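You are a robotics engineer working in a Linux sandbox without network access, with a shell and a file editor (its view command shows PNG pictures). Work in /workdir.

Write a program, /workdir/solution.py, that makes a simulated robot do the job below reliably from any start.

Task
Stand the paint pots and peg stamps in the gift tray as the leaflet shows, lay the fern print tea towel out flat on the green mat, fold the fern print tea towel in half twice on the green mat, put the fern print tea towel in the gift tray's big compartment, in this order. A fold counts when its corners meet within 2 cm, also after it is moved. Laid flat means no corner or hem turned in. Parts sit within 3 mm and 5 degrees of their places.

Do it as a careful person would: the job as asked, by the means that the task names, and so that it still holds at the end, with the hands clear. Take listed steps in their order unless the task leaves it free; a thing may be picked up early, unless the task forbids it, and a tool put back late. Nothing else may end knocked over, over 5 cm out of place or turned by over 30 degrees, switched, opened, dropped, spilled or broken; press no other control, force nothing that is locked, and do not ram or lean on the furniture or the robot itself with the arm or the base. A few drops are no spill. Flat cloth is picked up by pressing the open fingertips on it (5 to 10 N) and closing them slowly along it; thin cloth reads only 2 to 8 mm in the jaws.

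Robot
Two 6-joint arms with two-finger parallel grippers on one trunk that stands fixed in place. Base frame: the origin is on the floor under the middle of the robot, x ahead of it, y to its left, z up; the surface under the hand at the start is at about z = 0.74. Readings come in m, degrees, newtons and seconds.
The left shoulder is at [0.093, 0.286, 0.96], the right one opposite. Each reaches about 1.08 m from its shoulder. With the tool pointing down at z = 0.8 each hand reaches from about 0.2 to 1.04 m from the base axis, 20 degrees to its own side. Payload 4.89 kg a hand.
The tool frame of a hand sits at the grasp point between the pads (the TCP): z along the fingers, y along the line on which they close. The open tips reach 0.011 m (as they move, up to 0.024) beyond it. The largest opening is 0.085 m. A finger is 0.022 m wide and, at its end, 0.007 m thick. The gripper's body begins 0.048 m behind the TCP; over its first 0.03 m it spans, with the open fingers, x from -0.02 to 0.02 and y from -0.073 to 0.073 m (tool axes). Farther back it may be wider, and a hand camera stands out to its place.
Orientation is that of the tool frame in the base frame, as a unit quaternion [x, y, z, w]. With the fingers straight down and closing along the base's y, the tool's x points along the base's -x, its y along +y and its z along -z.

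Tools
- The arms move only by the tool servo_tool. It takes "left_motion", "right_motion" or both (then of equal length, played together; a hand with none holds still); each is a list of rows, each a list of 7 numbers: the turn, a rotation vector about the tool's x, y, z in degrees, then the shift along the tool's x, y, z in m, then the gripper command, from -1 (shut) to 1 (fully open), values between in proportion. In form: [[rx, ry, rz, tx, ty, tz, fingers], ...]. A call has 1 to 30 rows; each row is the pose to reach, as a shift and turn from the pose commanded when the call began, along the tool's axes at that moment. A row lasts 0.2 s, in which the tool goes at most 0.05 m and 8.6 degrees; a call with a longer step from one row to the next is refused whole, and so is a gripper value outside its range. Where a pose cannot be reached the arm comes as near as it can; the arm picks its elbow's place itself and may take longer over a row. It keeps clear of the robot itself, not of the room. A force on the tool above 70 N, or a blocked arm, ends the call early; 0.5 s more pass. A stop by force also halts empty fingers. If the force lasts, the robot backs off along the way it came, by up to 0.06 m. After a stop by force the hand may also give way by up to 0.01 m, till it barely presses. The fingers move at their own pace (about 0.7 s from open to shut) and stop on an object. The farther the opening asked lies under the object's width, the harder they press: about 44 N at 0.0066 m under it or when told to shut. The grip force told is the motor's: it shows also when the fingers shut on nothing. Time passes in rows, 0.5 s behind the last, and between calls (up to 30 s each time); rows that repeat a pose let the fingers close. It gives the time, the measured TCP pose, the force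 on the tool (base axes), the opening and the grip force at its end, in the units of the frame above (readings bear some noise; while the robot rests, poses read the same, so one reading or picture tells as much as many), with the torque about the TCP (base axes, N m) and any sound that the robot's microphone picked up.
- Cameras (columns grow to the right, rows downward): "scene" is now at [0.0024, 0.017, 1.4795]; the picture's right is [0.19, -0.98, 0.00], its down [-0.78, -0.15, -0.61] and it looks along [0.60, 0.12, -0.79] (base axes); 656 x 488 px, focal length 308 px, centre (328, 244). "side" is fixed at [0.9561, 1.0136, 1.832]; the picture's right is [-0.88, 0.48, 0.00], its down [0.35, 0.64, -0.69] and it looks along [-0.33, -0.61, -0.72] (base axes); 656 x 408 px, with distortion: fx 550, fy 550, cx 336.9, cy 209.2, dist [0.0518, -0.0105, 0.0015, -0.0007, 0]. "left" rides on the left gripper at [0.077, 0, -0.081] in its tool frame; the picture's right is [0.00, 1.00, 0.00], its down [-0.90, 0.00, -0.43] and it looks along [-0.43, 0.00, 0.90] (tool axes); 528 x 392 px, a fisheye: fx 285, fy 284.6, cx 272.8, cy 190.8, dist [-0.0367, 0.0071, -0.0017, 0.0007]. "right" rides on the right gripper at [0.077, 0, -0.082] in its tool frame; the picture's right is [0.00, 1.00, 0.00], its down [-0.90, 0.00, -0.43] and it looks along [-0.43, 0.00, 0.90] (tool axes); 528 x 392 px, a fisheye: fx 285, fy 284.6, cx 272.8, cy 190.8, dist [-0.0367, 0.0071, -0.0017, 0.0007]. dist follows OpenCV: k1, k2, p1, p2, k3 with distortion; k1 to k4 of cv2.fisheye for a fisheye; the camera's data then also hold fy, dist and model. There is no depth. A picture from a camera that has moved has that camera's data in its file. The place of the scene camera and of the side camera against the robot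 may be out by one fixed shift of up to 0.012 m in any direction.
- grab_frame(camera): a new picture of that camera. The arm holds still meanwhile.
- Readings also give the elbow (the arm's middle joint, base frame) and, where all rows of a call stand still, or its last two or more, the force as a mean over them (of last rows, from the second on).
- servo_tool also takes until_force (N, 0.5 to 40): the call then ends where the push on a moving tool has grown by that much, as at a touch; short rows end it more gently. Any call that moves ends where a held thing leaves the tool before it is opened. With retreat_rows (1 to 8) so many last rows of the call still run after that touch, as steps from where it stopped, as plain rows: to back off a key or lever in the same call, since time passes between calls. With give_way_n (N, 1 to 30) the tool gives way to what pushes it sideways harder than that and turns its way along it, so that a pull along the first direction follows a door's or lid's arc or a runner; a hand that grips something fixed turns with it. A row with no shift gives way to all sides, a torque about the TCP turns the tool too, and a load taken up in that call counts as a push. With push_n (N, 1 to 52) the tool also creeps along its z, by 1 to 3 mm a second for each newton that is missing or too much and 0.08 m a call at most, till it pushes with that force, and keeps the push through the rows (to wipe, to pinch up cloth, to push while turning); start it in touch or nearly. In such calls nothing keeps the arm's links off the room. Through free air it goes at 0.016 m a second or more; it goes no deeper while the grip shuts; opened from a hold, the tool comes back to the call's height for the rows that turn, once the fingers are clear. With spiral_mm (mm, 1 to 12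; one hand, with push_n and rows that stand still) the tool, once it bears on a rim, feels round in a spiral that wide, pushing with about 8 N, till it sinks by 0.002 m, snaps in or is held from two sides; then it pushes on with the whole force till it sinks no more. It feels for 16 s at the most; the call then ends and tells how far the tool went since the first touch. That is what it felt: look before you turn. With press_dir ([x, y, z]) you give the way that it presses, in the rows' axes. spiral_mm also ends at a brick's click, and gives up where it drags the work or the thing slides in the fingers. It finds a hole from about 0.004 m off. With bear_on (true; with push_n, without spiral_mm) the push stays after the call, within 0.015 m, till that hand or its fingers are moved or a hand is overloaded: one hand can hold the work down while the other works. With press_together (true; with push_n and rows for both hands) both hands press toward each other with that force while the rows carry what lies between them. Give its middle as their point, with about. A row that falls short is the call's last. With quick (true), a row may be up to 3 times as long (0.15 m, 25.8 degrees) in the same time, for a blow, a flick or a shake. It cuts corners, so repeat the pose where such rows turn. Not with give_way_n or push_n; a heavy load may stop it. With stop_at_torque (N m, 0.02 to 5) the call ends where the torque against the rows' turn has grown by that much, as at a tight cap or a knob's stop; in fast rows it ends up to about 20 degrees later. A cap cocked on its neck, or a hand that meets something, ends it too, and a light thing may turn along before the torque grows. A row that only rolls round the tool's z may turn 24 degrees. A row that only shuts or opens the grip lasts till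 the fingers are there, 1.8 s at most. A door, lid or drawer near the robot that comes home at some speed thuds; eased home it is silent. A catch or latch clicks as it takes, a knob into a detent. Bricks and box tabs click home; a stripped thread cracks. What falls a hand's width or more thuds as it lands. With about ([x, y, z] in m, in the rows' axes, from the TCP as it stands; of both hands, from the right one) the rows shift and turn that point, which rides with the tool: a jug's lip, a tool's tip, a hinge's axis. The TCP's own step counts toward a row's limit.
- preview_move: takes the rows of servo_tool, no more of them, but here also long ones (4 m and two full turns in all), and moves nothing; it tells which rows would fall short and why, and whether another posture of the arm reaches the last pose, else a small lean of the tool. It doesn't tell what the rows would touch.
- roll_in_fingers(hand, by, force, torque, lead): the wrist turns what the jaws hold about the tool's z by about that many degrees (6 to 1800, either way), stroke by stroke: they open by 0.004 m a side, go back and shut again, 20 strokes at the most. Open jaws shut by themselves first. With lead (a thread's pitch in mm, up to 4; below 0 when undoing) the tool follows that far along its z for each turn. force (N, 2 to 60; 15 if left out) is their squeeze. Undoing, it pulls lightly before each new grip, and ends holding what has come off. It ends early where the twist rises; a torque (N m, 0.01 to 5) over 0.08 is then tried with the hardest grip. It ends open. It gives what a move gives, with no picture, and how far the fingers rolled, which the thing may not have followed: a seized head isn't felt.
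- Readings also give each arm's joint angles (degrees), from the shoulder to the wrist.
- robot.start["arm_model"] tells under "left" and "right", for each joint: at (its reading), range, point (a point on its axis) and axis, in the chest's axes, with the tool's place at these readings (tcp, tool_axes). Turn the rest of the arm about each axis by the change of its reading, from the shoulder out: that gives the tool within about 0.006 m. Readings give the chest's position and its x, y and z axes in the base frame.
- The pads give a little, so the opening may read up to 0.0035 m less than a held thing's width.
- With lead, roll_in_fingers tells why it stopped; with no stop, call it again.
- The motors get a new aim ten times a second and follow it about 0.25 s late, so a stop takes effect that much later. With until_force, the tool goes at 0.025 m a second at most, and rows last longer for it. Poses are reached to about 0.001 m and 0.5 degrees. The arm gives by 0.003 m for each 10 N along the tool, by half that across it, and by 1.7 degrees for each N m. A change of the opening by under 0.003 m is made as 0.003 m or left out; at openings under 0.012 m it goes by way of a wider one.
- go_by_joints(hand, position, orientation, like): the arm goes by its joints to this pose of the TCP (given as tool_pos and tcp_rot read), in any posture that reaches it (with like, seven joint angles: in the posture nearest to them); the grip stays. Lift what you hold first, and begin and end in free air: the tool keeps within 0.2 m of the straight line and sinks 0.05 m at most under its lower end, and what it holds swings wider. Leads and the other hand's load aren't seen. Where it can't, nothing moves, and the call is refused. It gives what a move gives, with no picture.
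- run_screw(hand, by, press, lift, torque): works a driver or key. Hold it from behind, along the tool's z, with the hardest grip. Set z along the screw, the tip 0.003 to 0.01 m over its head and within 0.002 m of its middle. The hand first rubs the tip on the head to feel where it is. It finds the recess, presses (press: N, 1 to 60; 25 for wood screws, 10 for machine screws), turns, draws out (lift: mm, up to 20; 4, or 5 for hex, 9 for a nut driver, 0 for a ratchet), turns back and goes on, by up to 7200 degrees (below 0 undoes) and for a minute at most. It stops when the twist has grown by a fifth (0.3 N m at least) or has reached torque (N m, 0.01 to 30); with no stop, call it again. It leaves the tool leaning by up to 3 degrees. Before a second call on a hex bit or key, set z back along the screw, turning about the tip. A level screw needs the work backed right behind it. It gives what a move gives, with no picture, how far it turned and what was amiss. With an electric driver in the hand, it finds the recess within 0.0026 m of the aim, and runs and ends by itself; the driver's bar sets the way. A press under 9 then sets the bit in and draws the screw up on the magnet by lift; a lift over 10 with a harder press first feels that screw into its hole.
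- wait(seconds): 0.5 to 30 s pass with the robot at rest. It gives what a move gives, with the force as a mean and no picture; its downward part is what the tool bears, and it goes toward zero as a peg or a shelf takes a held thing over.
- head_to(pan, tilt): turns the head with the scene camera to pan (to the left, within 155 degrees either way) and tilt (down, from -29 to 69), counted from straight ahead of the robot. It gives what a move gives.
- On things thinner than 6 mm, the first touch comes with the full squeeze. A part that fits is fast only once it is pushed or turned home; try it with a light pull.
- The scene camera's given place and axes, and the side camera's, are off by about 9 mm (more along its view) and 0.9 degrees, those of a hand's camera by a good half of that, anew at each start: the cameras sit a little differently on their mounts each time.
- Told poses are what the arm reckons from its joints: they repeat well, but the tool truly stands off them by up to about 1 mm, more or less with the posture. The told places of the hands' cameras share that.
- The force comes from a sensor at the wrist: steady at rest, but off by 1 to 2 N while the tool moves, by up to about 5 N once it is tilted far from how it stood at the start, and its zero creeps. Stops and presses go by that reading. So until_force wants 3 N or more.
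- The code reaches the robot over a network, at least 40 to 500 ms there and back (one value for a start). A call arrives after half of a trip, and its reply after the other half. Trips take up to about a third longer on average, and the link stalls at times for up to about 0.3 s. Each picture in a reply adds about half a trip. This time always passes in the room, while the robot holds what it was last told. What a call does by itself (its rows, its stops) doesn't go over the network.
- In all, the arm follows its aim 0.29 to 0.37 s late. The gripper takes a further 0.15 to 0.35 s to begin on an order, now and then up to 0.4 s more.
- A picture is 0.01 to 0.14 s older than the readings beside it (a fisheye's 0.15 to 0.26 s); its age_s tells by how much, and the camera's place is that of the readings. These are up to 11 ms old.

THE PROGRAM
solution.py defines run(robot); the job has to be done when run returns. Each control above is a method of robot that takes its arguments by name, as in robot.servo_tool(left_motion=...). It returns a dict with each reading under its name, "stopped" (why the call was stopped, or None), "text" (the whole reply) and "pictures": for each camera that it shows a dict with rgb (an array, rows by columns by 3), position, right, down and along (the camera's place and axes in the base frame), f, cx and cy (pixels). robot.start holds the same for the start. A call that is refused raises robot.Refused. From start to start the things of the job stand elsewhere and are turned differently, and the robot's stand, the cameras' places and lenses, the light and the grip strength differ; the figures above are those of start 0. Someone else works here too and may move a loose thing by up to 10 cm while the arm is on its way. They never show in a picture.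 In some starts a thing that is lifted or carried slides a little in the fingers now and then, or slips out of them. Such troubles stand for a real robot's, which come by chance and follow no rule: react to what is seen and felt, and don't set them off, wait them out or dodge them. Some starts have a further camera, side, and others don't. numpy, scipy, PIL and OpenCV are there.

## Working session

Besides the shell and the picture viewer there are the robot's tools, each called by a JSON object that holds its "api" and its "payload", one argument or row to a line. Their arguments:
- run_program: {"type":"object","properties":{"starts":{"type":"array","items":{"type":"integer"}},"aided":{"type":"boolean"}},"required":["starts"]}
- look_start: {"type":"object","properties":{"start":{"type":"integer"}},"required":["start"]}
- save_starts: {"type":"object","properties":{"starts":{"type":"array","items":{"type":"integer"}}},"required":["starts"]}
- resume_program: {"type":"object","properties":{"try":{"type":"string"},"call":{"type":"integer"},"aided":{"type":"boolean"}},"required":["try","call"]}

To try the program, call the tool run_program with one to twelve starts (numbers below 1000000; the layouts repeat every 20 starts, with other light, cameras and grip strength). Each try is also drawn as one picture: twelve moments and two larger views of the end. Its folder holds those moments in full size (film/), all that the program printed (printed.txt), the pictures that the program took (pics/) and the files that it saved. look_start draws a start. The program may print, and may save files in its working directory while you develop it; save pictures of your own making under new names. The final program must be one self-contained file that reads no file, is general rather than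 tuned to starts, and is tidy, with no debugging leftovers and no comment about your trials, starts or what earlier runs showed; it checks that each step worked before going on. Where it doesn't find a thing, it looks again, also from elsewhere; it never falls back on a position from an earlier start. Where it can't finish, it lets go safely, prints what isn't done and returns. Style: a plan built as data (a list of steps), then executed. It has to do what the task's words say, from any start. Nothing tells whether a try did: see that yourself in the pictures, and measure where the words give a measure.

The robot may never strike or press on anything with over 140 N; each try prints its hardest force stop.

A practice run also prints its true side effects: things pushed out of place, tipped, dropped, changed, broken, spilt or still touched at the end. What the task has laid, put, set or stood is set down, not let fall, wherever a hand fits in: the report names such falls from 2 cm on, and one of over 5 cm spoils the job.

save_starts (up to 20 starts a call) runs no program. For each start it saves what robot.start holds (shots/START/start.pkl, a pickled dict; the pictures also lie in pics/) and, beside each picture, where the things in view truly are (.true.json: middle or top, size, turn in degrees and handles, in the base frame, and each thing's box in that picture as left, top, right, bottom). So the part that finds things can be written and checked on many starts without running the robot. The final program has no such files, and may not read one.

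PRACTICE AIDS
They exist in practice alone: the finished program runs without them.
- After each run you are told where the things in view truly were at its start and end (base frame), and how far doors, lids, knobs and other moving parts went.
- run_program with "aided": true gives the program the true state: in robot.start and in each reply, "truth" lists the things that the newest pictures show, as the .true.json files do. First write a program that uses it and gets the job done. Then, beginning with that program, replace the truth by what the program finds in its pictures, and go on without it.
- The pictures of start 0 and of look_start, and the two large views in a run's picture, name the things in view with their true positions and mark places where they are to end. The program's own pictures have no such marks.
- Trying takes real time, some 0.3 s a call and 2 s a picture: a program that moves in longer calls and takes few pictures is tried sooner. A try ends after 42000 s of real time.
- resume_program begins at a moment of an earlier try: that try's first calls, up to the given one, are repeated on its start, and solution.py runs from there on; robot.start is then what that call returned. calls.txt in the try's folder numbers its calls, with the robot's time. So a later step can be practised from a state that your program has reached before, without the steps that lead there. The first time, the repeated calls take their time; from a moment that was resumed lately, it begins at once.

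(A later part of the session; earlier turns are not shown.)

```bash
cd /workdir && cat src/k_spread.py src/m_plan.py src/i_towel.py
```

```text
# ---------------------------------------------------------------- spreading the towel

SPREAD_STEPS = 40
OPEN = 0.86 * LONG * SHORT  # the area from which the towel's four sides show

Move = collections.namedtuple("Move", "cost grips then")  # pinches by hand, and what is done with them


class Spreader:
    """Goes hand over hand from corner to corner till the towel lies open, then lays it by a long hem till it is flat."""

    def __init__(self, cloth):
        self.cloth, self.bench = cloth, cloth.bench
        self.chance = np.random.default_rng(0)
        self.sequels = None  # lists the moves for the free hand while the other one holds on
        self.shunned = []
        self.lays = self.lays_in_a_row = self.strokes_left = 0

    def is_flat(self, outline, gap=0.01, shortfall=0.0045):
        """Whether the towel lies on the mat at its full size, with no hem or corner turned in."""
        mat, slack = self.bench.mat, 0.001 * np.clip(self.lays - 2, 0, 5)
        return bool(outline.area > (0.99 - 2 * (shortfall + slack)) * LONG * SHORT and outline.gaps().max() < gap + slack
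                    and (outline.sides() > np.array([SHORT, SHORT, LONG, LONG]) - shortfall - slack).all()
                    and (np.abs(mat.local(outline.frame())) < mat.half).all())

    def doubt(self, corner):
        """The cost of relying on a corner; chance keeps a choice that leads nowhere from being made again and again."""
        shunned = sum(distance(corner.tip, spot) < 0.09 for spot in self.shunned)
        return min(corner.flaw, 4) + 3 * shunned + self.chance.uniform(0, 0.4)

    def any_corners(self, outline, hands):
        """Moves that begin anew, with the towel hanging from one corner."""
        for corner in outline.corners:
            for hand in hands:
                across = SIDE[hand] * self.bench.mat.local(corner.tip)[1] < 0
                cost = 20 + self.doubt(corner) - 8 * distance(corner.tip, outline.centre) + across
                yield Move(cost, {hand: Grip.across_corner(corner)}, self.hang)

    def far_ends(self, outline, holder):
        """Moves that take the corner which hung lowest."""
        for corner in outline.corners:
            length = distance(at(corner.tip, TABLE), self.cloth.tips(holder))
            yield Move(10 + self.doubt(corner) / 2 - 30 * length, {OTHER[holder]: Grip.across_corner(corner)}, self.lay_by_diagonal)

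    def hem_ends(self, outline, holder):
        """Moves that take a neighbour of the corner held, or both ends of another hem: best a long one that nothing covers."""
        held, by_long_hem = self.cloth.tips(holder), functools.partial(self.lay_by_hem, longest=LONG - 0.044)
        for corner in outline.corners:
            length, on_top = distance(at(corner.tip, TABLE), held), outline.on_top(corner, held[:2])
            cost = self.doubt(corner) + min(abs(length - 0.38) / 0.05 + 4 * (0.9 - on_top), 2 + abs(length - 0.26) / 0.04)
            if cost < 6.5:
                then = by_long_hem if on_top > 0.8 and length < 0.41 else self.lay_by_hem
                yield Move(cost, {OTHER[holder]: Grip.across_corner(corner)}, then)
            for end in (end for end in outline.corners if distance(end.tip, held[:2]) > 0.36):
                length, on_top = distance(corner.tip, end.tip), outline.on_top(corner, end.tip)
                if 0.33 < length < 0.46 and on_top > 0.67:
                    cost = self.doubt(corner) / 2 + self.doubt(end) / 8 + 4 * (0.95 - on_top)
                    yield Move(cost, {holder: Grip.across_corner(corner), OTHER[holder]: Grip.across_corner(end)}, by_long_hem)

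    def long_hems(self, outline):
        """Moves that lay the open towel once more, best by the long hem whose corners are bare; the third one turns it over."""
        frame = outline.frame()
        for first, last in zip(frame, np.roll(frame, -1, 0)):
            along, grips = unit(last - first), {}
            if abs(along[1]) < 0.8 or distance(first, last) < LONG - 0.07:
                continue
            cost = float(along[1] < 0) + self.chance.uniform(0, 0.5)
            for end, way in ((first, along), (last, -along)):
                corner = outline.corner_near(end)
                flaw = min(corner.flaw, 4) + distance(corner.tip, end) / 0.015
                grip = Grip.at_corner(corner.tip, way, left_of(along)) if flaw < 3.5 else Grip.across_corner(corner)
                grips["left" if way[1] < 0 else "right"], cost = grip, cost + flaw
            turn_over = -1 if self.lays_in_a_row == 2 else 1
            yield Move(cost, grips, functools.partial(self.lay_flat, away=turn_over * np.sign(along[1])))

    def is_feasible(self, move):
        """Whether the pinches lie on the mat, within reach and clear of the other hand; turns them to suit the move."""
        cloth, mat = self.cloth, self.bench.mat
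        if len({*move.grips, *cloth.held}) == 2:
            left, right = (move.grips[h].spot if h in move.grips else cloth.tips(h)[:2] for h in HANDS)
            if distance(left, right) < 0.17 or left[1] - right[1] < 0.05:
                return False
            for hand, grip in move.grips.items():
                grip.yaw = wrap(heading(left - right) - 90 - 25 * SIDE[hand])
        return all((np.abs(mat.local(grip.start)) < mat.half + 0.005).all() and cloth.stance(hand, grip) is not None
                   for hand, grip in move.grips.items())

    def hand_over(self, keeper):
        if OTHER[keeper] in self.cloth.held:
            self.shunned = [self.cloth.tips(OTHER[keeper])[:2]]
            self.cloth.release(OTHER[keeper])

    def hang(self, keeper):
        self.hand_over(keeper)
        self.cloth.trail(keeper)
        self.sequels, self.shunned, self.lays_in_a_row = self.far_ends, [], 0

    def lay_by_diagonal(self, keeper):
        if self.cloth.hoist() < 0.32:
            return self.hang(keeper)
        self.lay_triangle(keeper)

    def lay_triangle(self, keeper):
        """Leaves the towel folded along a diagonal, with its other two corners standing out."""
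        self.cloth.lay_out(1, 0.265, [0.1, 0.0])
        self.hand_over(keeper)
        self.sequels = self.hem_ends

    def lay_by_hem(self, keeper, longest=0.44):
        """Draws the towel out toward the robot, which bares its far corners; the hands' spread tells which side they hold."""
        cloth = self.cloth
        spread = cloth.hoist(longest)
        if spread > 0.41:
            self.lay_triangle(keeper)
        elif spread > 0.29:
            cloth.lay_out(-1, 0.275, [-0.155, 0.0])
            cloth.release(*HANDS)
        else:
            cloth.lay_out(-1, 0.28, [-0.21, -0.08 * SIDE[keeper]], floor=0.12)
            self.hand_over(keeper)
            cloth.swing(self.bench.mat.point([-0.19, 0.2 * SIDE[keeper]]), 0.1)
            self.sequels = self.hem_ends

    def lay_flat(self, keeper, away):
        cloth = self.cloth
        if not 0.29 < cloth.hoist(LONG) < LONG - 0.015:
            return self.hang(keeper)
        cloth.lay_out(away, SHORT - 2 * INSET, [away * (SHORT / 2 - INSET) - 0.018, 0.0])
        cloth.smooth_out()
        self.lays, self.lays_in_a_row, self.strokes_left = self.lays + 1, self.lays_in_a_row + 1, 3

    def iron(self, outline):
        """Irons the corners of the far hem, then those of the near one, then once more those of the worse one."""
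        frame, grips = outline.frame(), {}
        local = self.bench.mat.local(frame) - self.bench.mat.local(frame.mean(0))
        hem = {3: 1, 2: -1, 1: local[outline.gaps().argmax(), 0]}[self.strokes_left]
        self.strokes_left -= 1
        for k in np.flatnonzero(hem * local[:, 0] > 0):
            inward = unit(unit(frame[k - 1] - frame[k]) + unit(frame[k - 3] - frame[k]))
            grips["left" if local[k, 1] > 0 else "right"] = Grip(frame[k] + 0.055 * inward, inward, inward, centred=True, span=0.016)
        if len(grips) == 2 and self.is_feasible(Move(0, grips, None)):
            self.cloth.iron(grips)

    def advance(self):
        """Looks, and makes the next move; tells whether the towel lies flat."""
        cloth = self.cloth
        holder = next(iter(cloth.held), None)
        if holder and self.sequels is None:
            self.hang(holder)
        outline = cloth.look() if holder else cloth.find()
        if holder and outline.area > OPEN:
            cloth.release(holder)
            return False
        if holder:
            moves = [*self.sequels(outline, holder), *self.any_corners(outline, [OTHER[holder]])]
        elif self.strokes_left < 2 and self.is_flat(outline):
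            return True
        elif self.strokes_left and self.is_flat(outline, gap=0.026, shortfall=0.04):
            self.iron(outline)
            return False
        else:
            moves = [*self.any_corners(outline, HANDS)]
            moves += self.long_hems(outline) if outline.area > 0.8 * OPEN and self.lays_in_a_row < 5 else []
        move = next(filter(self.is_feasible, sorted(moves, key=lambda move: move.cost)), None)
        if move is None:
            self.sequels = None
            raise Trouble("no corner of the towel is within reach")
        keeper = list(move.grips)[-1]
        if holder in move.grips:
            cloth.release(holder)
        if len(move.grips) + len(cloth.held) == 1:
            self.bench.park(OTHER[keeper])
        self.shunned += [grip.start for grip in move.grips.values()]
        self.strokes_left = 0
        cloth.pinch(move.grips)
        self.sequels, self.shunned = None, []
        move.then(keeper)
        return False

    def spread(self):
        """Lays the towel out flat on the mat."""
        cloth, troubles = self.cloth, 0
        self.sequels, self.shunned, self.lays_in_a_row = None, [], 0
        for _ in range(SPREAD_STEPS):
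            try:
                if self.advance():
                    return
                troubles = 0
            except Trouble as trouble:
                print(f"{trouble}; looking again")
                troubles += 1
                cloth.free_empty_hands()
                if troubles % 3 == 0 or len(cloth.held) == 2:
                    cloth.put_down()
                elif troubles % 3 == 2:
                    self.sequels = None
        raise Trouble("the towel doesn't lie flat")


# ---------------------------------------------------------------- the plan

SETBACKS = 10  # how many failed steps are made good before the robot gives up

Step = collections.namedtuple("Step", "what action needs", defaults=[None])  # needs tests the towel's outline


def make_plan(bench, cloth):
    packer, spreader, folder = Packer(bench), Spreader(cloth), Folder(cloth)
    return [
        Step("find the mat and the tray", bench.get_bearings),
        *(Step(f"stand the {name} in its hole", functools.partial(packer.pack, name)) for name in HOLES),
        Step("check that every part sits in its hole", packer.review),
        Step("lay the towel out flat on the mat", spreader.spread),
        Step("fold the towel in half", folder.first, spreader.is_flat),
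        Step("fold the towel in half again", folder.second, is_strip),
        Step("turn the towel's open end to the table's edge", folder.turn_round, is_quarter),
        Step("find the tray again", packer.review, is_quarter),
        Step("put the towel in the big compartment", folder.stow, is_quarter),
        Step("take the hands away", bench.stand_back)]


def recover(plan, index, bench, cloth):
    """Lets go after a failed step, and gives the latest step up to it for which the towel is fit."""
    outline = None
    with contextlib.suppress(Trouble):
        cloth.put_down()
        bench.let_go()
        outline = cloth.look(NEARER) if plan[index].needs else None
    while plan[index].needs and not (outline and plan[index].needs(outline)):
        index -= 1
    return index


def run(robot):
    bench = Bench(robot)
    cloth = Cloth(bench)
    plan, index, setbacks = make_plan(bench, cloth), 0, 0
    while index < len(plan) and setbacks <= SETBACKS:
        try:
            plan[index].action()
            index += 1
        except Trouble as trouble:
            print(f"Couldn't {plan[index].what}: {trouble}.")
            index, setbacks = recover(plan, index, bench, cloth), setbacks + 1
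    print("Not done: " + "; ".join(step.what for step in plan[index:]) + "." if plan[index:] else "The job is done.")
# ---------------------------------------------------------------- seeing the towel

LONG, SHORT = 0.434, 0.295  # the towel's sides
FERN_PITCH = np.array([LONG / 4, SHORT / 2])  # the print has two rows of four ferns
PACE = 0.002  # spacing of an outline's points
MARGIN = 0.04  # from the mat to the table's front edge


def is_white(colour):
    red, green, blue = np.moveaxis(colour, -1, 0)
    return (red > 0.88 * green) & (red < 1.14 * green) & (blue > 0.82 * green) & (blue < 1.08 * green)


def towel_at_tray(picture, tray, mat):
    """The points of the largest white patch in or beside the tray, and how deep each lies inside its edge."""
    chart = Chart(tray.point(COMPARTMENT), 0.3, 0.002)
    colour = chart.view(picture, smooth(picture), TRAY_FLOOR + 0.004)
    in_tray = (np.abs(tray.local(chart.points)) < tray.half + 0.01).all(-1)
    ahead = mat.local(chart.points)[..., 0]
    white = is_white(colour) & (colour[..., 1] > np.percentile(colour[in_tray, 1], 30)) & (in_tray | (np.abs(ahead) < mat.half[0] + 0.02))
    patch = ndimage.binary_fill_holes(closed(largest(opened(white, 2)), 6))
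    return chart.points[patch], ndimage.distance_transform_edt(patch)[patch] * chart.cell


def towel_mask(picture, chart, mat):
    """Where a picture shows the towel on a chart of the table top, and where it shows anything at all."""
    colour = chart.view(picture, smooth(picture, 0.6), TABLE)
    seen = chart.view(picture, picture.clear.astype(np.float32), TABLE) > 0.99
    red, green, blue = np.moveaxis(colour, -1, 0)
    on_mat = (np.abs(mat.local(chart.points)) < mat.half - 0.003).all(-1)
    bare = is_mat(colour) & (blue < 0.885 * green)
    level = np.median(green[bare & on_mat & seen]) if (bare & on_mat & seen).any() else 80.0
    white = is_white(colour) & (green > 0.95 * level)
    teal = (red < 0.9 * green) & (blue > 0.885 * green) & (green > 0.8 * level)
    brown = (red > 1.1 * green) & (red < 1.8 * green) & (blue + 0.36 * red > 1.21 * green) & (blue < 0.9 * green) & (green > 0.6 * level)
    cloth = np.where(on_mat, ~bare & (colour.max(-1) > 0.4 * level), white | teal | brown) & seen
    beyond = -mat.half[0] - MARGIN - mat.local(chart.points)[..., :1]
    at_edge = chart.lookup(ndimage.binary_dilation(cloth | ~seen, iterations=3), chart.points + (beyond + 0.005) * direction(mat.yaw))
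    cloth &= (beyond[..., 0] < 0) | at_edge
    labels, count = ndimage.label(opened(closed(opened(cloth, 1), 1), 2))
    pieces = 1 + np.flatnonzero(ndimage.sum(white & on_mat, labels, 1 + np.arange(count)) * chart.cell ** 2 > 0.001)
    return ndimage.binary_fill_holes(np.isin(labels, pieces)), seen


def resample(ring):
    """A closed line with its points evenly spaced."""
    ring = np.r_[ring, ring[:1]]
    steps = np.r_[0, np.cumsum(np.linalg.norm(np.diff(ring[:, :2], axis=0), axis=1))]
    marks = np.linspace(0, steps[-1], int(steps[-1] / PACE), endpoint=False)
    return np.stack([np.interp(marks, steps, column) for column in ring.T], -1)


def fit_line(points):
    """Middle, direction (from the first point to the last) and scatter of the line through points."""
    middle = points.mean(0)
    way = np.linalg.svd(points - middle, full_matrices=False)[2][0]
    way = way * np.sign(way @ (points[-1] - points[0]) + 1e-12)
    return middle, way, float(np.std((points - middle) @ left_of(way)))


def crossing(line, other):
    """Where two lines, each given by a point and a direction, meet."""
    return line[0] + line[1] * ((other[0] - line[0]) @ left_of(other[1])) / (line[1] @ left_of(other[1]))


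def signed_depth(mask):
    """How many cells each cell lies inside a mask's edge; below zero outside."""
    depth = ndimage.distance_transform_edt(mask) - ndimage.distance_transform_edt(~mask)
    return depth - 0.5 * np.sign(depth)


class Corner:
    """A bend of the outline: its tip, the ways along both edges, and how unlike a bare corner of the towel it is."""

    def __init__(self, outline, index):
        arcs = [outline.arc(index + way * 4, index + way * 20) for way in (1, -1)]
        (first, ahead, scatter), (second, behind, other_scatter) = (fit_line(arc[:, :2]) for arc in arcs)
        self.angle = (heading(behind) - heading(ahead)) % 360
        self.inward = direction(heading(ahead) + self.angle / 2)
        self.tip = outline.points[index]
        if 25 < self.angle < 155:
            self.tip = crossing((first, ahead), (second, behind))
        self.height = max(float(np.mean(arc[:, 2])) for arc in arcs)
        self.flaw = (abs(self.angle - 90) / 15 + max(self.height - 0.003, 0) / 0.008 + max(scatter, other_scatter) / 0.002
                     + max(distance(self.tip, outline.points[index]) - 0.004, 0) / 0.005)


class Outline:
    """The towel's outline from above, anticlockwise, with the height of the edge from its shift between views."""

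    def __init__(self, pictures, mat, nearer=0.0):
        chart = self.chart = Chart(mat.point([-nearer / 2, 0.0]), mat.half + [0.028 + nearer / 2, 0.07], 0.0012)
        masks, seen = (np.array(layers) for layers in zip(*(towel_mask(p, chart, mat) for p in pictures)))
        self.mask = ndimage.binary_fill_holes(largest(2 * masks.sum(0) >= np.maximum(seen.sum(0), 1)))
        if self.mask.sum() * chart.cell ** 2 < 0.004:
            raise Trouble("the towel isn't to be seen")
        ring = max(cv2.findContours(self.mask.astype(np.uint8), cv2.RETR_EXTERNAL, cv2.CHAIN_APPROX_NONE)[0], key=len)[::-1, 0]
        ring = resample(ndimage.gaussian_filter1d(chart.point(ring), 1.5, axis=0, mode="wrap"))
        tangents = np.roll(ring, -2, 0) - np.roll(ring, 2, 0)
        normals = tangents[:, ::-1] * [1, -1] / np.maximum(np.linalg.norm(tangents, axis=1, keepdims=True), 1e-9)
        cells = chart.index(ring)[:, ::-1].T
        shifts, slopes, weights = [], [], []
        for picture, mask, clear in zip(pictures, masks, seen):
            shifts.append(ndimage.map_coordinates(signed_depth(mask), cells, order=1, mode="nearest") * chart.cell)
            slopes.append(((ring - picture.place[:2]) * normals).sum(1) / (picture.place[2] - TABLE))
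            margin = chart.lookup(ndimage.distance_transform_edt(clear), ring) * chart.cell
            weights.append(margin > np.abs(shifts[-1]) + 0.004)
        shifts, slopes, weights = np.array(shifts), np.array(slopes), np.array(weights) + 1e-6
        shift, slope = (np.average(values, axis=0, weights=weights) for values in (shifts, slopes))
        moments = [ndimage.gaussian_filter1d((weights * (slopes - slope) * values).sum(0), 2, mode="wrap")
                   for values in (shifts - shift, slopes - slope)]
        heights = np.clip(moments[0] / (moments[1] + 0.003), 0, 0.06)
        ring = resample(np.c_[ring + normals * (shift - heights * slope)[:, None], heights])
        self.points, self.heights = ring[:, :2], ring[:, 2]
        self.area = cv2.contourArea(self.points.astype(np.float32))
        self.centre = chart.points[self.mask].mean(0)
        self.corners = self.find_corners()
        red, green, _ = np.moveaxis([chart.view(picture, smooth(picture, 0.6), TABLE + 0.005) for picture in pictures], -1, 0)
        inner, tint = np.array([ndimage.binary_erosion(mask, iterations=3) for mask in masks]), red / np.maximum(green, 1)
        self.ferns = chart.points[2 * (inner & (np.abs(tint / np.median(tint[inner]) - 1) > 0.12)).sum(0) > inner.sum(0)]

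    def arc(self, first, last):
        """The points from one index to another, with their heights."""
        indices = np.arange(first, last, 1 if last > first else -1) % len(self.points)
        return np.c_[self.points[indices], self.heights[indices]]

    def find_corners(self):
        """The convex bends, the most corner-like first."""
        ahead, behind = (np.roll(self.points, way, 0) - self.points for way in (-8, 8))
        bend = ahead[:, 0] * behind[:, 1] - ahead[:, 1] * behind[:, 0]
        angles = np.degrees(np.arctan2(bend, (ahead * behind).sum(1))) % 360
        peaks = np.flatnonzero((angles == ndimage.minimum_filter1d(angles, 13, mode="wrap")) & (angles < 150))
        return sorted((Corner(self, index) for index in peaks), key=lambda corner: corner.flaw)

    def frame(self):
        """The four points, anticlockwise, where the lines along the sides of a roughly rectangular outline meet."""
        box = cv2.boxPoints(cv2.minAreaRect(self.points.astype(np.float32))).astype(float)
        box = sorted(box, key=lambda point: heading(point - box.mean(0)))
        lines = []
        for first, last in zip(box, np.roll(box, -1, 0)):
            along, inward = ((self.points - first) @ way for way in (unit(last - first), left_of(unit(last - first))))
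            side = self.points[(np.abs(along / distance(first, last) - 0.5) < 0.42) & (inward < 0.04)]
            lines.append(fit_line(side if len(side) > 10 else np.array([first, last])))
        return np.array([crossing(lines[k - 1], lines[k]) for k in range(4)])

    def sides(self):
        """The lengths of the frame's sides, the shortest first."""
        frame = self.frame()
        return np.sort(np.linalg.norm(frame - np.roll(frame, 1, 0), axis=1))

    def gaps(self):
        """How far the outline stays from each point of the frame."""
        return np.linalg.norm(self.points - self.frame()[:, None], axis=2).min(1)

    def on_top(self, corner, end):
        """The share of the print that fits the grid of ferns, if the layer with a long hem from a corner to an end is uppermost."""
        side, bearing, shares = np.sign(corner.inward @ left_of(end - corner.tip)), heading(end - corner.tip), [0.0]
        bearing += np.clip(wrap(heading(corner.inward) - 45 * side - bearing), -10, 10) / 2
        for along in (direction(bearing + slant) for slant in (-3, 0, 3)):
            local = (self.ferns - corner.tip) @ np.array([along, side * left_of(along)]).T
            local = local[((local > 0) & (local < [LONG, SHORT])).all(1)]
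            if len(local):
                shares.append(np.mean(np.linalg.norm(local % FERN_PITCH - FERN_PITCH / 2, axis=1) < 0.04))
        return max(shares)

    def corner_near(self, point):
        return min(self.corners, key=lambda corner: distance(corner.tip, point))

    def shift(self, picture, spot, mat, moved=0.0, most=0.015):
        """How far the outline around a spot is off in a closer picture, beyond a known move; None if it doesn't fit."""
        spot = spot + moved
        chart = Chart(spot, 0.2, 0.001)
        mask, seen = towel_mask(picture, chart, mat)
        points = picture.on_plane(picture.project(at(self.points + moved, TABLE + self.heights)), TABLE)
        margin = ndimage.distance_transform_edt(np.pad(seen, 1))[1:-1, 1:-1] * chart.cell
        points = points[chart.lookup(margin, points) > 0.012]
        if len(points) < 20 or not mask.any():
            return None
        weights = np.exp(-np.linalg.norm(points - spot, axis=1) / 0.06)
        depths = signed_depth(mask) * chart.cell

        def gaps(shift):
            return ndimage.map_coordinates(depths, chart.index(points + shift)[:, ::-1].T, order=1, mode="nearest")

        shift = least_squares(lambda s: np.r_[weights * gaps(s), 0.1 * s], np.zeros(2), x_scale=0.01, loss="soft_l1", f_scale=0.001).x
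        return shift if np.average(np.abs(gaps(shift)), weights=weights) < 0.008 and np.linalg.norm(shift) < most else None
```

```bash
cd /workdir && cat src/a_head.py src/c_rig.py src/g_bench.py; cat exp/r16.py; echo ------; cat exp/e2.py; echo ------; cat exp/full.py
```

```text
"""Packs the gift set: stands the pots and stamps in the tray, then spreads, folds and adds the towel.

Lengths are in metres and angles in degrees, in the robot's base frame.
"""
import collections
import contextlib
import functools

import cv2
import numpy as np
from scipy import ndimage
from scipy.optimize import least_squares
from scipy.sparse import coo_matrix, csgraph
from scipy.spatial.transform import Rotation

HANDS = ("left", "right")
UP = np.array([0.0, 0.0, 1.0])
TABLE = 0.74  # height of the table top
WIDE = 0.085  # the largest opening


class Trouble(Exception):
    """A step didn't work out."""


# ---------------------------------------------------------------- geometry

def turn(axis, degrees):
    return Rotation.from_euler(axis, degrees, degrees=True).as_matrix()


def tool(yaw=0.0, pitch=0.0, roll=0.0):
    """Tool axes: fingers down and camera toward the robot at zero; pitch swings the tips away from the camera."""
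    return turn("z", yaw) @ turn("y", -pitch) @ turn("x", roll) @ np.diag([-1.0, 1.0, -1.0])


def yaw_of(axes):
    return float(np.degrees(np.arctan2(-axes[0, 1], axes[1, 1])))


def leaning(lean):
    """The turn that swings fingers which point down toward a level vector, by as many degrees as it is long."""
    return Rotation.from_rotvec([lean[1], -lean[0], 0.0], degrees=True).as_matrix()


def between(first, last, share):
    """Tool axes part of the way from first to last, turning by way of zero yaw, where the wrist has room."""
    yaws = yaw_of(first), yaw_of(last)
    lean, last_lean = turn("z", -yaws[0]) @ first, turn("z", -yaws[1]) @ last
    change = Rotation.from_matrix(lean.T @ last_lean).as_rotvec()
    return turn("z", yaws[0] + share * (yaws[1] - yaws[0])) @ lean @ Rotation.from_rotvec(share * change).as_matrix()


def unit(v):
    v = np.asarray(v, float)
    return v / max(np.linalg.norm(v), 1e-12)


def heading(v):
    return float(np.degrees(np.arctan2(v[1], v[0])))


def direction(degrees):
    return np.array([np.cos(np.radians(degrees)), np.sin(np.radians(degrees))])


def left_of(v):
    return np.array([-v[1], v[0]])


def wrap(degrees, period=360.0):
    return (degrees + period / 2) % period - period / 2


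def at(xy, z):
    xy = np.asarray(xy, float)[..., :2]
    return np.concatenate([xy, np.broadcast_to(z, xy.shape[:-1])[..., None]], -1)


def distance(a, b):
    return float(np.linalg.norm(np.asarray(a) - np.asarray(b)))


def tip_reach(width):
    """How far the fingertips stand beyond the TCP at an opening."""
    return float(np.interp(width, [0.02, 0.03, 0.04, 0.06, WIDE], [0.0235, 0.023, 0.0218, 0.018, 0.0101]))


# ---------------------------------------------------------------- the robot

class Arm:
    """Kinematics of one arm, to tell beforehand which poses it reaches."""

    def __init__(self, model, chest):
        self.chest = np.array(chest, float)
        self.moving = [i for i, axis in enumerate(model["axis"]) if np.any(axis)]
        self.zero = np.array(model["at"], float)[self.moving]
        self.limits = np.array(model["range"], float)[self.moving]
        self.points = np.array(model["point"], float)[self.moving]
        self.axes = np.array([unit(model["axis"][i]) for i in self.moving])
        self.tcp = np.array(model["tcp"], float)
        self.tool_axes = Rotation.from_matrix(np.array(model["tool_axes"], float).T).as_matrix()

    def forward(self, angles):
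        turns = Rotation.from_rotvec(self.axes * (angles - self.zero)[:, None], degrees=True).as_matrix()
        axes, shift, joints, lines = np.eye(3), self.chest, [], []
        for point, axis, step in zip(self.points, self.axes, turns):
            joints.append(axes @ point + shift)
            lines.append(axes @ axis)
            axes = axes @ step
            shift = joints[-1] - axes @ point
        return axes @ self.tcp + shift, axes @ self.tool_axes, np.array(joints), np.array(lines)

    def solve(self, place, axes, seed):
        """Joint angles for a pose in the posture of seed, or None."""
        angles = np.array(seed, float)
        for _ in range(60):
            tcp, tool_axes, joints, lines = self.forward(angles)
            error = np.r_[place - tcp, 0.3 * Rotation.from_matrix(axes @ tool_axes.T).as_rotvec()]
            if np.linalg.norm(error) < 3e-4:
                return angles
            jacobian = np.r_[np.cross(lines, tcp - joints).T, 0.3 * lines.T]
            step = np.degrees(np.linalg.solve(jacobian.T @ jacobian + 1e-4 * np.eye(6), jacobian.T @ error))
            angles += step * min(1.0, 20 / np.abs(step).max())
        return None

    def room(self, angles):
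        """Degrees left before a joint's end, a stretched elbow or a straight wrist."""
        if angles is None:
            return -90.0
        ends = np.minimum(angles - self.limits[:, 0], self.limits[:, 1] - angles).min()
        return float(min(ends, angles[2] - 12, angles[4] - 15, 165 - angles[4]))


class Rig:
    """Moves the hands to poses in the base frame and takes pictures."""

    def __init__(self, robot):
        self.robot = robot
        self.reading = robot.start
        self.arms = {h: Arm(robot.start["arm_model"][h], robot.start["chest position"]) for h in HANDS}
        self.aim = {h: self.pose(h) for h in HANDS}
        self.opening = {h: WIDE for h in HANDS}
        self.mount = {h: np.zeros(6) for h in HANDS}
        self.balance = {h: np.ones(3) for h in HANDS}

    def pose(self, hand):
        return (np.array(self.reading[hand + "_tool_pos"], float),
                Rotation.from_quat(self.reading[hand + "_tcp_rot"]).as_matrix())

    def width(self, hand):
        return self.reading[hand + "_grip_width"]

    def torque(self, hand, lever):
        """The torque on the tool about a point that lies by lever from the TCP."""
        return np.array(self.reading[hand + "_wrist_torque"]) - np.cross(lever, self.reading[hand + "_wrist_force"])

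    def room(self, hand, place, axes):
        arm = self.arms[hand]
        return arm.room(arm.solve(np.asarray(place, float), axes, arm.zero))

    def picture(self, hand):
        picture = Picture(self.robot.grab_frame(camera=hand)["pictures"][hand], self.mount[hand], self.balance[hand])
        picture.hide_gripper(*self.pose(hand), self.width(hand))
        return picture

    def play(self, tracks, **options):
        """Sends each hand through its list of (place, axes, opening); gives why it stopped, or None."""
        length = max(len(track) for track in tracks.values())
        tracks = {h: track + track[-1:] * (length - len(track)) for h, track in tracks.items()}
        for first in range(0, length, 30):
            motions = {}
            for hand, track in tracks.items():
                origin, frame = self.aim[hand]
                motions[hand + "_motion"] = [
                    np.r_[Rotation.from_matrix(frame.T @ axes).as_rotvec(degrees=True), frame.T @ (place - origin),
                          np.clip(2 * opening / WIDE - 1, -1, 1)].tolist()
                    for place, axes, opening in track[first:first + 30]]
            try:
                self.reading = self.robot.servo_tool(**motions, **options)
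            except self.robot.Refused as refusal:
                raise Trouble(f"a move was refused ({refusal})") from refusal
            stopped = self.reading["stopped"]
            for hand, track in tracks.items():
                place, axes, self.opening[hand] = track[first:first + 30][-1]
                if not stopped and "push_n" not in options and distance(self.pose(hand)[0], place) > 0.012:
                    stopped = "fell short"
            for hand, track in tracks.items():
                self.follow(hand, *track[first:first + 30][-1][:2], bool(stopped or "push_n" in options))
            if stopped:
                return stopped
        return None

    def follow(self, hand, place, axes, cut_short):
        """Keeps the record of the commanded pose, from which rows count, in line with the readings."""
        now, now_axes = self.pose(hand)
        twist = Rotation.from_matrix(axes.T @ now_axes).as_rotvec()
        twist_share = 1.0 if np.linalg.norm(twist) > np.radians(1.2) else 0.0 if cut_short else 0.25
        share = 1.0 if cut_short or distance(now, place) > 0.002 else 0.25
        self.aim[hand] = (place + share * (now - place), axes @ Rotation.from_rotvec(twist_share * twist).as_matrix())

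    def track(self, hand, poses, step=0.045, rows=1):
        """Rows along straight legs through (place, axes, opening) poses; None keeps a value."""
        (place, axes), opening, track = self.aim[hand], self.opening[hand], []
        for pose in poses:
            pose = tuple(pose) + (None,) * (3 - len(pose))
            goal = place if pose[0] is None else np.asarray(pose[0], float)
            goal_axes = axes if pose[1] is None else pose[1]
            opening = opening if pose[2] is None else pose[2]
            angle = 10 * Rotation.from_matrix(axes.T @ between(axes, goal_axes, 0.1)).magnitude()
            count = int(max(rows, np.ceil(distance(goal, place) / step), np.ceil(angle / 0.135)))
            track += [(place + (goal - place) * k / count, between(axes, goal_axes, k / count), opening)
                      for k in range(1, count + 1)]
            place, axes = goal, goal_axes
        return track

    def go(self, hand, *poses, step=0.045, rest=0, **options):
        """Moves one hand through the poses and rests for some rows."""
        track = self.track(hand, poses, step)
        return self.play({hand: track + track[-1:] * rest}, **options)

    def poise(self, hand, place):
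        """Moves a hand to a place, and makes up for what the readings show it to be off."""
        for _ in range(3):
            stopped = self.go(hand, (place,), step=0.02, rest=2)
            if stopped or distance(self.pose(hand)[0][:2], place[:2]) < 0.0004:
                return stopped
            self.aim[hand] = self.pose(hand)[0], self.aim[hand][1]
        return None

    def grip(self, hand, opening):
        return self.go(hand, (None, None, opening))

    def rise(self, hand, z, **options):
        place = self.aim[hand][0]
        return self.go(hand, (at(place, z),), **options) if place[2] < z - 0.001 else None

    def move(self, step=0.045, rest=0, options=None, **goals):
        """Moves the hands together, each to a (place, axes, opening), and rests for some rows."""
        rows = max(len(self.track(h, [goal], step)) for h, goal in goals.items())
        tracks = {h: self.track(h, [goal], step, rows) for h, goal in goals.items()}
        return self.play({h: t + t[-1:] * rest for h, t in tracks.items()}, **(options or {}))


# ---------------------------------------------------------------- getting one's bearings

SIDE = {"left": 1, "right": -1}
OTHER = {"left": "right", "right": "left"}
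CRUISE = TABLE + 0.15  # a height of the TCP that clears everything on the table


class Bench:
    """The robot at its table, and what it knows of the things on it."""

    def __init__(self, robot):
        self.rig = Rig(robot)
        self.mat = self.tray = None
        self.loose = {}
        self.packed = []

    def get_bearings(self):
        """Finds the mat, calibrates the hand cameras on its edges and finds the tray."""
        rig, views, mat = self.rig, {h: [] for h in HANDS}, None
        for ahead, aside in ((0.6, 0.33), (0.75, 0.22), (0.5, 0.22)):
            rig.move(rest=1, **{h: ([ahead, SIDE[h] * aside, 1.1], tool(0, -15), WIDE) for h in HANDS})
            for hand in HANDS:
                views[hand].append(rig.picture(hand))
            mat = sight_mat(views["left"] + views["right"])
            if mat is not None and mat.half.min() > 0.16:
                break
        if mat is None:
            raise Trouble("the green mat isn't to be seen")
        for back, aside, height, yaw, pitch in ((0.06, 0.2, 0.24, 0, -15), (0.1, 0.22, 0.17, 80, -10), (0.1, 0.22, 0.17, -80, -10)):
            rig.move(rest=1, **{h: (at(mat.point([-back, SIDE[h] * aside]), TABLE + height), tool(SIDE[h] * yaw, pitch))
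                                for h in HANDS})
            for hand in HANDS:
                views[hand].append(rig.picture(hand))
        for hand in HANDS:
            rig.balance[hand] = white_balance(views[hand], mat)
            for picture in views[hand]:
                picture.balance = rig.balance[hand]
        self.mat, rig.mount, misfit = calibrate(views, mat)
        if misfit > 1.0:
            raise Trouble("the hand cameras don't agree on the mat's edges")
        self.tray = sight_tray(views["left"], self.mat.point([0, 0.4]))

    def parking(self, hand):
        return at(self.mat.point([-0.1, SIDE[hand] * 0.42]), TABLE + 0.24), tool(0, -10)

    def park(self, hand):
        place = self.rig.aim[hand][0]
        if distance(place, self.parking(hand)[0]) > 0.01 and self.rig.go(hand, (at(place, max(place[2], CRUISE)),), self.parking(hand)):
            self.rig.go(hand, self.parking(hand))

    def stand_back(self):
        for hand in HANDS:
            self.park(hand)

    def make_way(self, hand, spot):
        """Parks the other hand if it is near where this one is going."""
        if SIDE[hand] * (spot[1] - self.rig.aim[OTHER[hand]][0][1]) < 0.4:
            self.park(OTHER[hand])

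    def travel(self, hand, place, axes, opening=None):
        """Takes a hand up, across and down to a pose."""
        self.make_way(hand, place)
        start, legs = self.rig.aim[hand][0], []
        if distance(start[:2], place[:2]) > 0.04:
            legs += [(at(start, CRUISE),)] * int(start[2] < CRUISE - 0.002)
            legs += [(at(place, CRUISE), axes, opening)] * int(place[2] < CRUISE - 0.002)
        return self.rig.go(hand, *legs, (place, axes, opening), rest=1)

    def look(self, hand, spot, height=0.26, opening=WIDE):
        """A picture from above a spot on the table, or from as near to it as the hand gets."""
        place, axes = at(np.asarray(spot, float) + [0.05, 0.0], TABLE + height), tool(0, -12)
        for _ in range(12):
            if self.rig.room(hand, place, axes) > 4:
                break
            place = place + at(0.03 * unit(self.parking(hand)[0][:2] - place[:2]), 0.0)
        self.travel(hand, place, axes, opening)
        return self.rig.picture(hand)

    def let_go(self):
        """Sets down whatever the hands hold, opens them and lifts them clear."""
        rig = self.rig
        for hand in HANDS:
            if rig.width(hand) > rig.opening[hand] + 0.001 and rig.opening[hand] < 0.04:
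                rig.go(hand, (at(rig.aim[hand][0], TABLE + 0.03),), step=0.005, until_force=5)
            if rig.opening[hand] < 0.05:
                rig.grip(hand, 0.052)
            rig.rise(hand, CRUISE)


def legs(rig, what, hands, cam=None):
    snap(rig, cam or hands[0]); C = np.array(TRUTH['fern print tea towel']['own_corners']); txt = ''
    tips = {h: rig.pose(h)[0] + tip_reach(rig.width(h)) * rig.pose(h)[1][:, 2] for h in hands}
    bar = unit(tips['left'] - tips['right']) if len(hands) > 1 else rig.pose(hands[0])[1][:, 0]
    d = (C - np.mean(list(tips.values()), 0)) * 1000; out = d @ bar; leg = np.linalg.norm(d - np.outer(out, bar), axis=1)
    log(f"s{_state['s']:02d}", what, [round(rig.width(h) * 1000, 1) for h in hands], ' '.join(f"{'abcd'[k]}{leg[k]:.0f}/{out[k]:.0f}" for k in range(4)))
def true_tray(rig):
    snap(rig, 'scene'); t = TRUTH['gift tray']; return Tray(t['centre'][:2], t['yaw'])
def in_tray(tray):
    C = np.array(TRUTH['fern print tea towel']['own_corners']); m = np.array(TRUTH['fern print tea towel']['centre'])
    return f"mid {(tray.local(m) - COMPARTMENT) * 1000} z {np.round(C[:, 2] * 1000 - 745).astype(int).tolist()} top {TRUTH['fern print tea towel']['top_z']}"
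def watch(rig):
    cams = ['scene'] + (['side'] if 'side' in rig.robot.start.get('pictures', {}) else [])
    try: rig.robot.grab_frame(camera='side'); cams = ['side']
    except Exception: cams = ['scene']
    return cams
def folds(bench, cloth, first, last=4, cams=None):
    f = Folder(cloth); bench.tray = true_tray(bench.rig); cloth.look(); log('START', fold_truth(), corner_text())
    spy_swings(*(cams or watch(bench.rig)))
    _clasp = Cloth.clasp
    def clasp(self, *a):
        try: _clasp(self, *a)
        finally:
            for h in HANDS: self.rig.picture(h)
            log('CLASP', [self.rig.width(h) for h in HANDS], [nearest_corner(self.rig, h) for h in HANDS], corner_text())
    Cloth.clasp = clasp
    for step in (f.first, f.second, f.turn_round, f.stow)[first:last]:
        try: step()
        except Trouble as e:
            print(e); log('TROUBLE', e)
            if cloth.held: return
        o = cloth.outline; log('FOLD', fold_truth(), o.sides() * 1000, o.gaps() * 1000, corner_text()); print(step.__name__, fold_truth())
------
trace(Spreader, 'hang', 'lay_by_diagonal', 'lay_by_hem', 'lay_flat')
_state['cap'] = 850
def corner_state(o):
    t = TRUTH['fern print tea towel']; C = np.array(t['own_corners']); F = o.frame(); mid = F.mean(0); txt = ''
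    for k, c in zip('abcd', C):
        f = F[np.linalg.norm(F - c[:2], axis=1).argmin()]
        txt += f" {k}[{'F' if f[0] > mid[0] else 'N'}{'L' if f[1] > mid[1] else 'R'}] in{(c[:2] - f) @ unit(mid - f) * 1000:.0f} z{c[2] * 1000 - 740:.0f}"
    return txt + f" sides {np.round(np.linalg.norm(C - np.roll(C, -1, 0), axis=1) * 1000).astype(int).tolist()} open {t['lies_open']} mid {np.round(mid * 1000)} | {o.sides() * 1000} {o.gaps() * 1000}"
_look = Cloth.look
def _spy_look(self, *a):
    o = _look(self, *a)
    if o.area > 0.9 * LONG * SHORT and TRUTH: log('   STATE', corner_state(o))
    return o
Cloth.look = _spy_look
trace(Cloth, 'iron')
def run_(robot):
    bench = Bench(robot); cloth = Cloth(bench); sp = Spreader(cloth); bench.get_bearings()
    sp.spread(); print('flat', _state['t'], sp.lays)
    _state['cap'] = 1200; folds(bench, cloth, 0, cams=['scene'])
    log('END', in_tray(bench.tray), fold_truth())
    if not cloth.held:
        C = np.array(TRUTH['fern print tea towel']['own_corners']).mean(0)[:2]; way = Folder(cloth).way_in()[0]
        bench.look('left', C, 0.13); bench.look('left', C - 0.12 * way, 0.13)
run = guarded(lambda robot: run_(Spy(robot)))
------
trace(Packer, 'search', 'hover', 'pass_on', 'turn_over', 'insert', 'sight_hole', 'is_seated', 'feel_in', 'has_slid', 'find_tray', 'review')
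trace(Spreader, 'hang', 'lay_by_diagonal', 'lay_by_hem', 'lay_flat')
_flat = Spreader.is_flat
def _spy_flat(self, o):
    r = _flat(self, o)
    if o.area > 0.85 * LONG * SHORT: log('   flat?', r, o.sides() * 1000, o.gaps() * 1000)
    return r
Spreader.is_flat = _spy_flat
_torque = Rig.torque
def _spy_torque(self, hand, lever):
    r = _torque(self, hand, lever); log('   torque', r * 1000, self.reading[hand + '_wrist_force'], self.pose(hand)[0] * 1000); return r
Rig.torque = _spy_torque
_found = Packer.find_packed
def _spy_found(self):
    r = _found(self); t = TRUTH.get('gift tray'); tray = self.bench.tray
    log('FOUND', len(r), [round(distance(s, tray.hole(n)) * 1000, 1) for n, s in r.items()], ((tray.centre - t['centre'][:2]) * 1000, round(wrap(tray.yaw - t['yaw']), 1)) if t else '')
    if t: log('PARTS', [(round(distance(true_of(n)['centre'][:2], Tray(t['centre'][:2], t['yaw']).hole(n)) * 1000), true_of(n)['tilt'], round(true_of(n)['foot_top_z'][0] * 1000 - 746)) for n in HOLES])
    return r
Packer.find_packed = _spy_found
def _spy_fold(name, is_neat):
    step = getattr(Folder, name)
    def spy(self):
        o = self.cloth.outline
        try: step(self)
        finally:
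            if self.cloth.outline is not o: o = self.cloth.outline; log('FOLD', fold_truth(), o.sides() * 1000, o.gaps() * 1000, corner_text(), is_neat(o))
    setattr(Folder, name, spy)
_spy_fold('first', is_strip); _spy_fold('second', is_quarter)
_clasp = Cloth.clasp
def _spy_clasp(self, spots, *a):
    try: _clasp(self, spots, *a)
    finally: log('CLASP', [round(self.rig.width(h) * 1000) for h in spots])
Cloth.clasp = _spy_clasp
_stowed = is_stowed
def is_stowed(points):
    r = _stowed(points)
    log('STOWED', r, fold_truth(), len(points) and ((points - COMPARTMENT).min(0) * 1000, (points - COMPARTMENT).max(0) * 1000), 'top', TRUTH.get('fern print tea towel', {}).get('top_z')); return r
_make_plan = make_plan
def make_plan(bench, cloth):
    def logged(step):
        def action():
            log('STEP', step.what)
            try: step.action()
            except Trouble as e: log('FAILED', e); raise
        return step._replace(action=action)
    return [logged(s) for s in _make_plan(bench, cloth)]
_run = run
run = guarded(lambda robot: _run(Spy(robot)))
```

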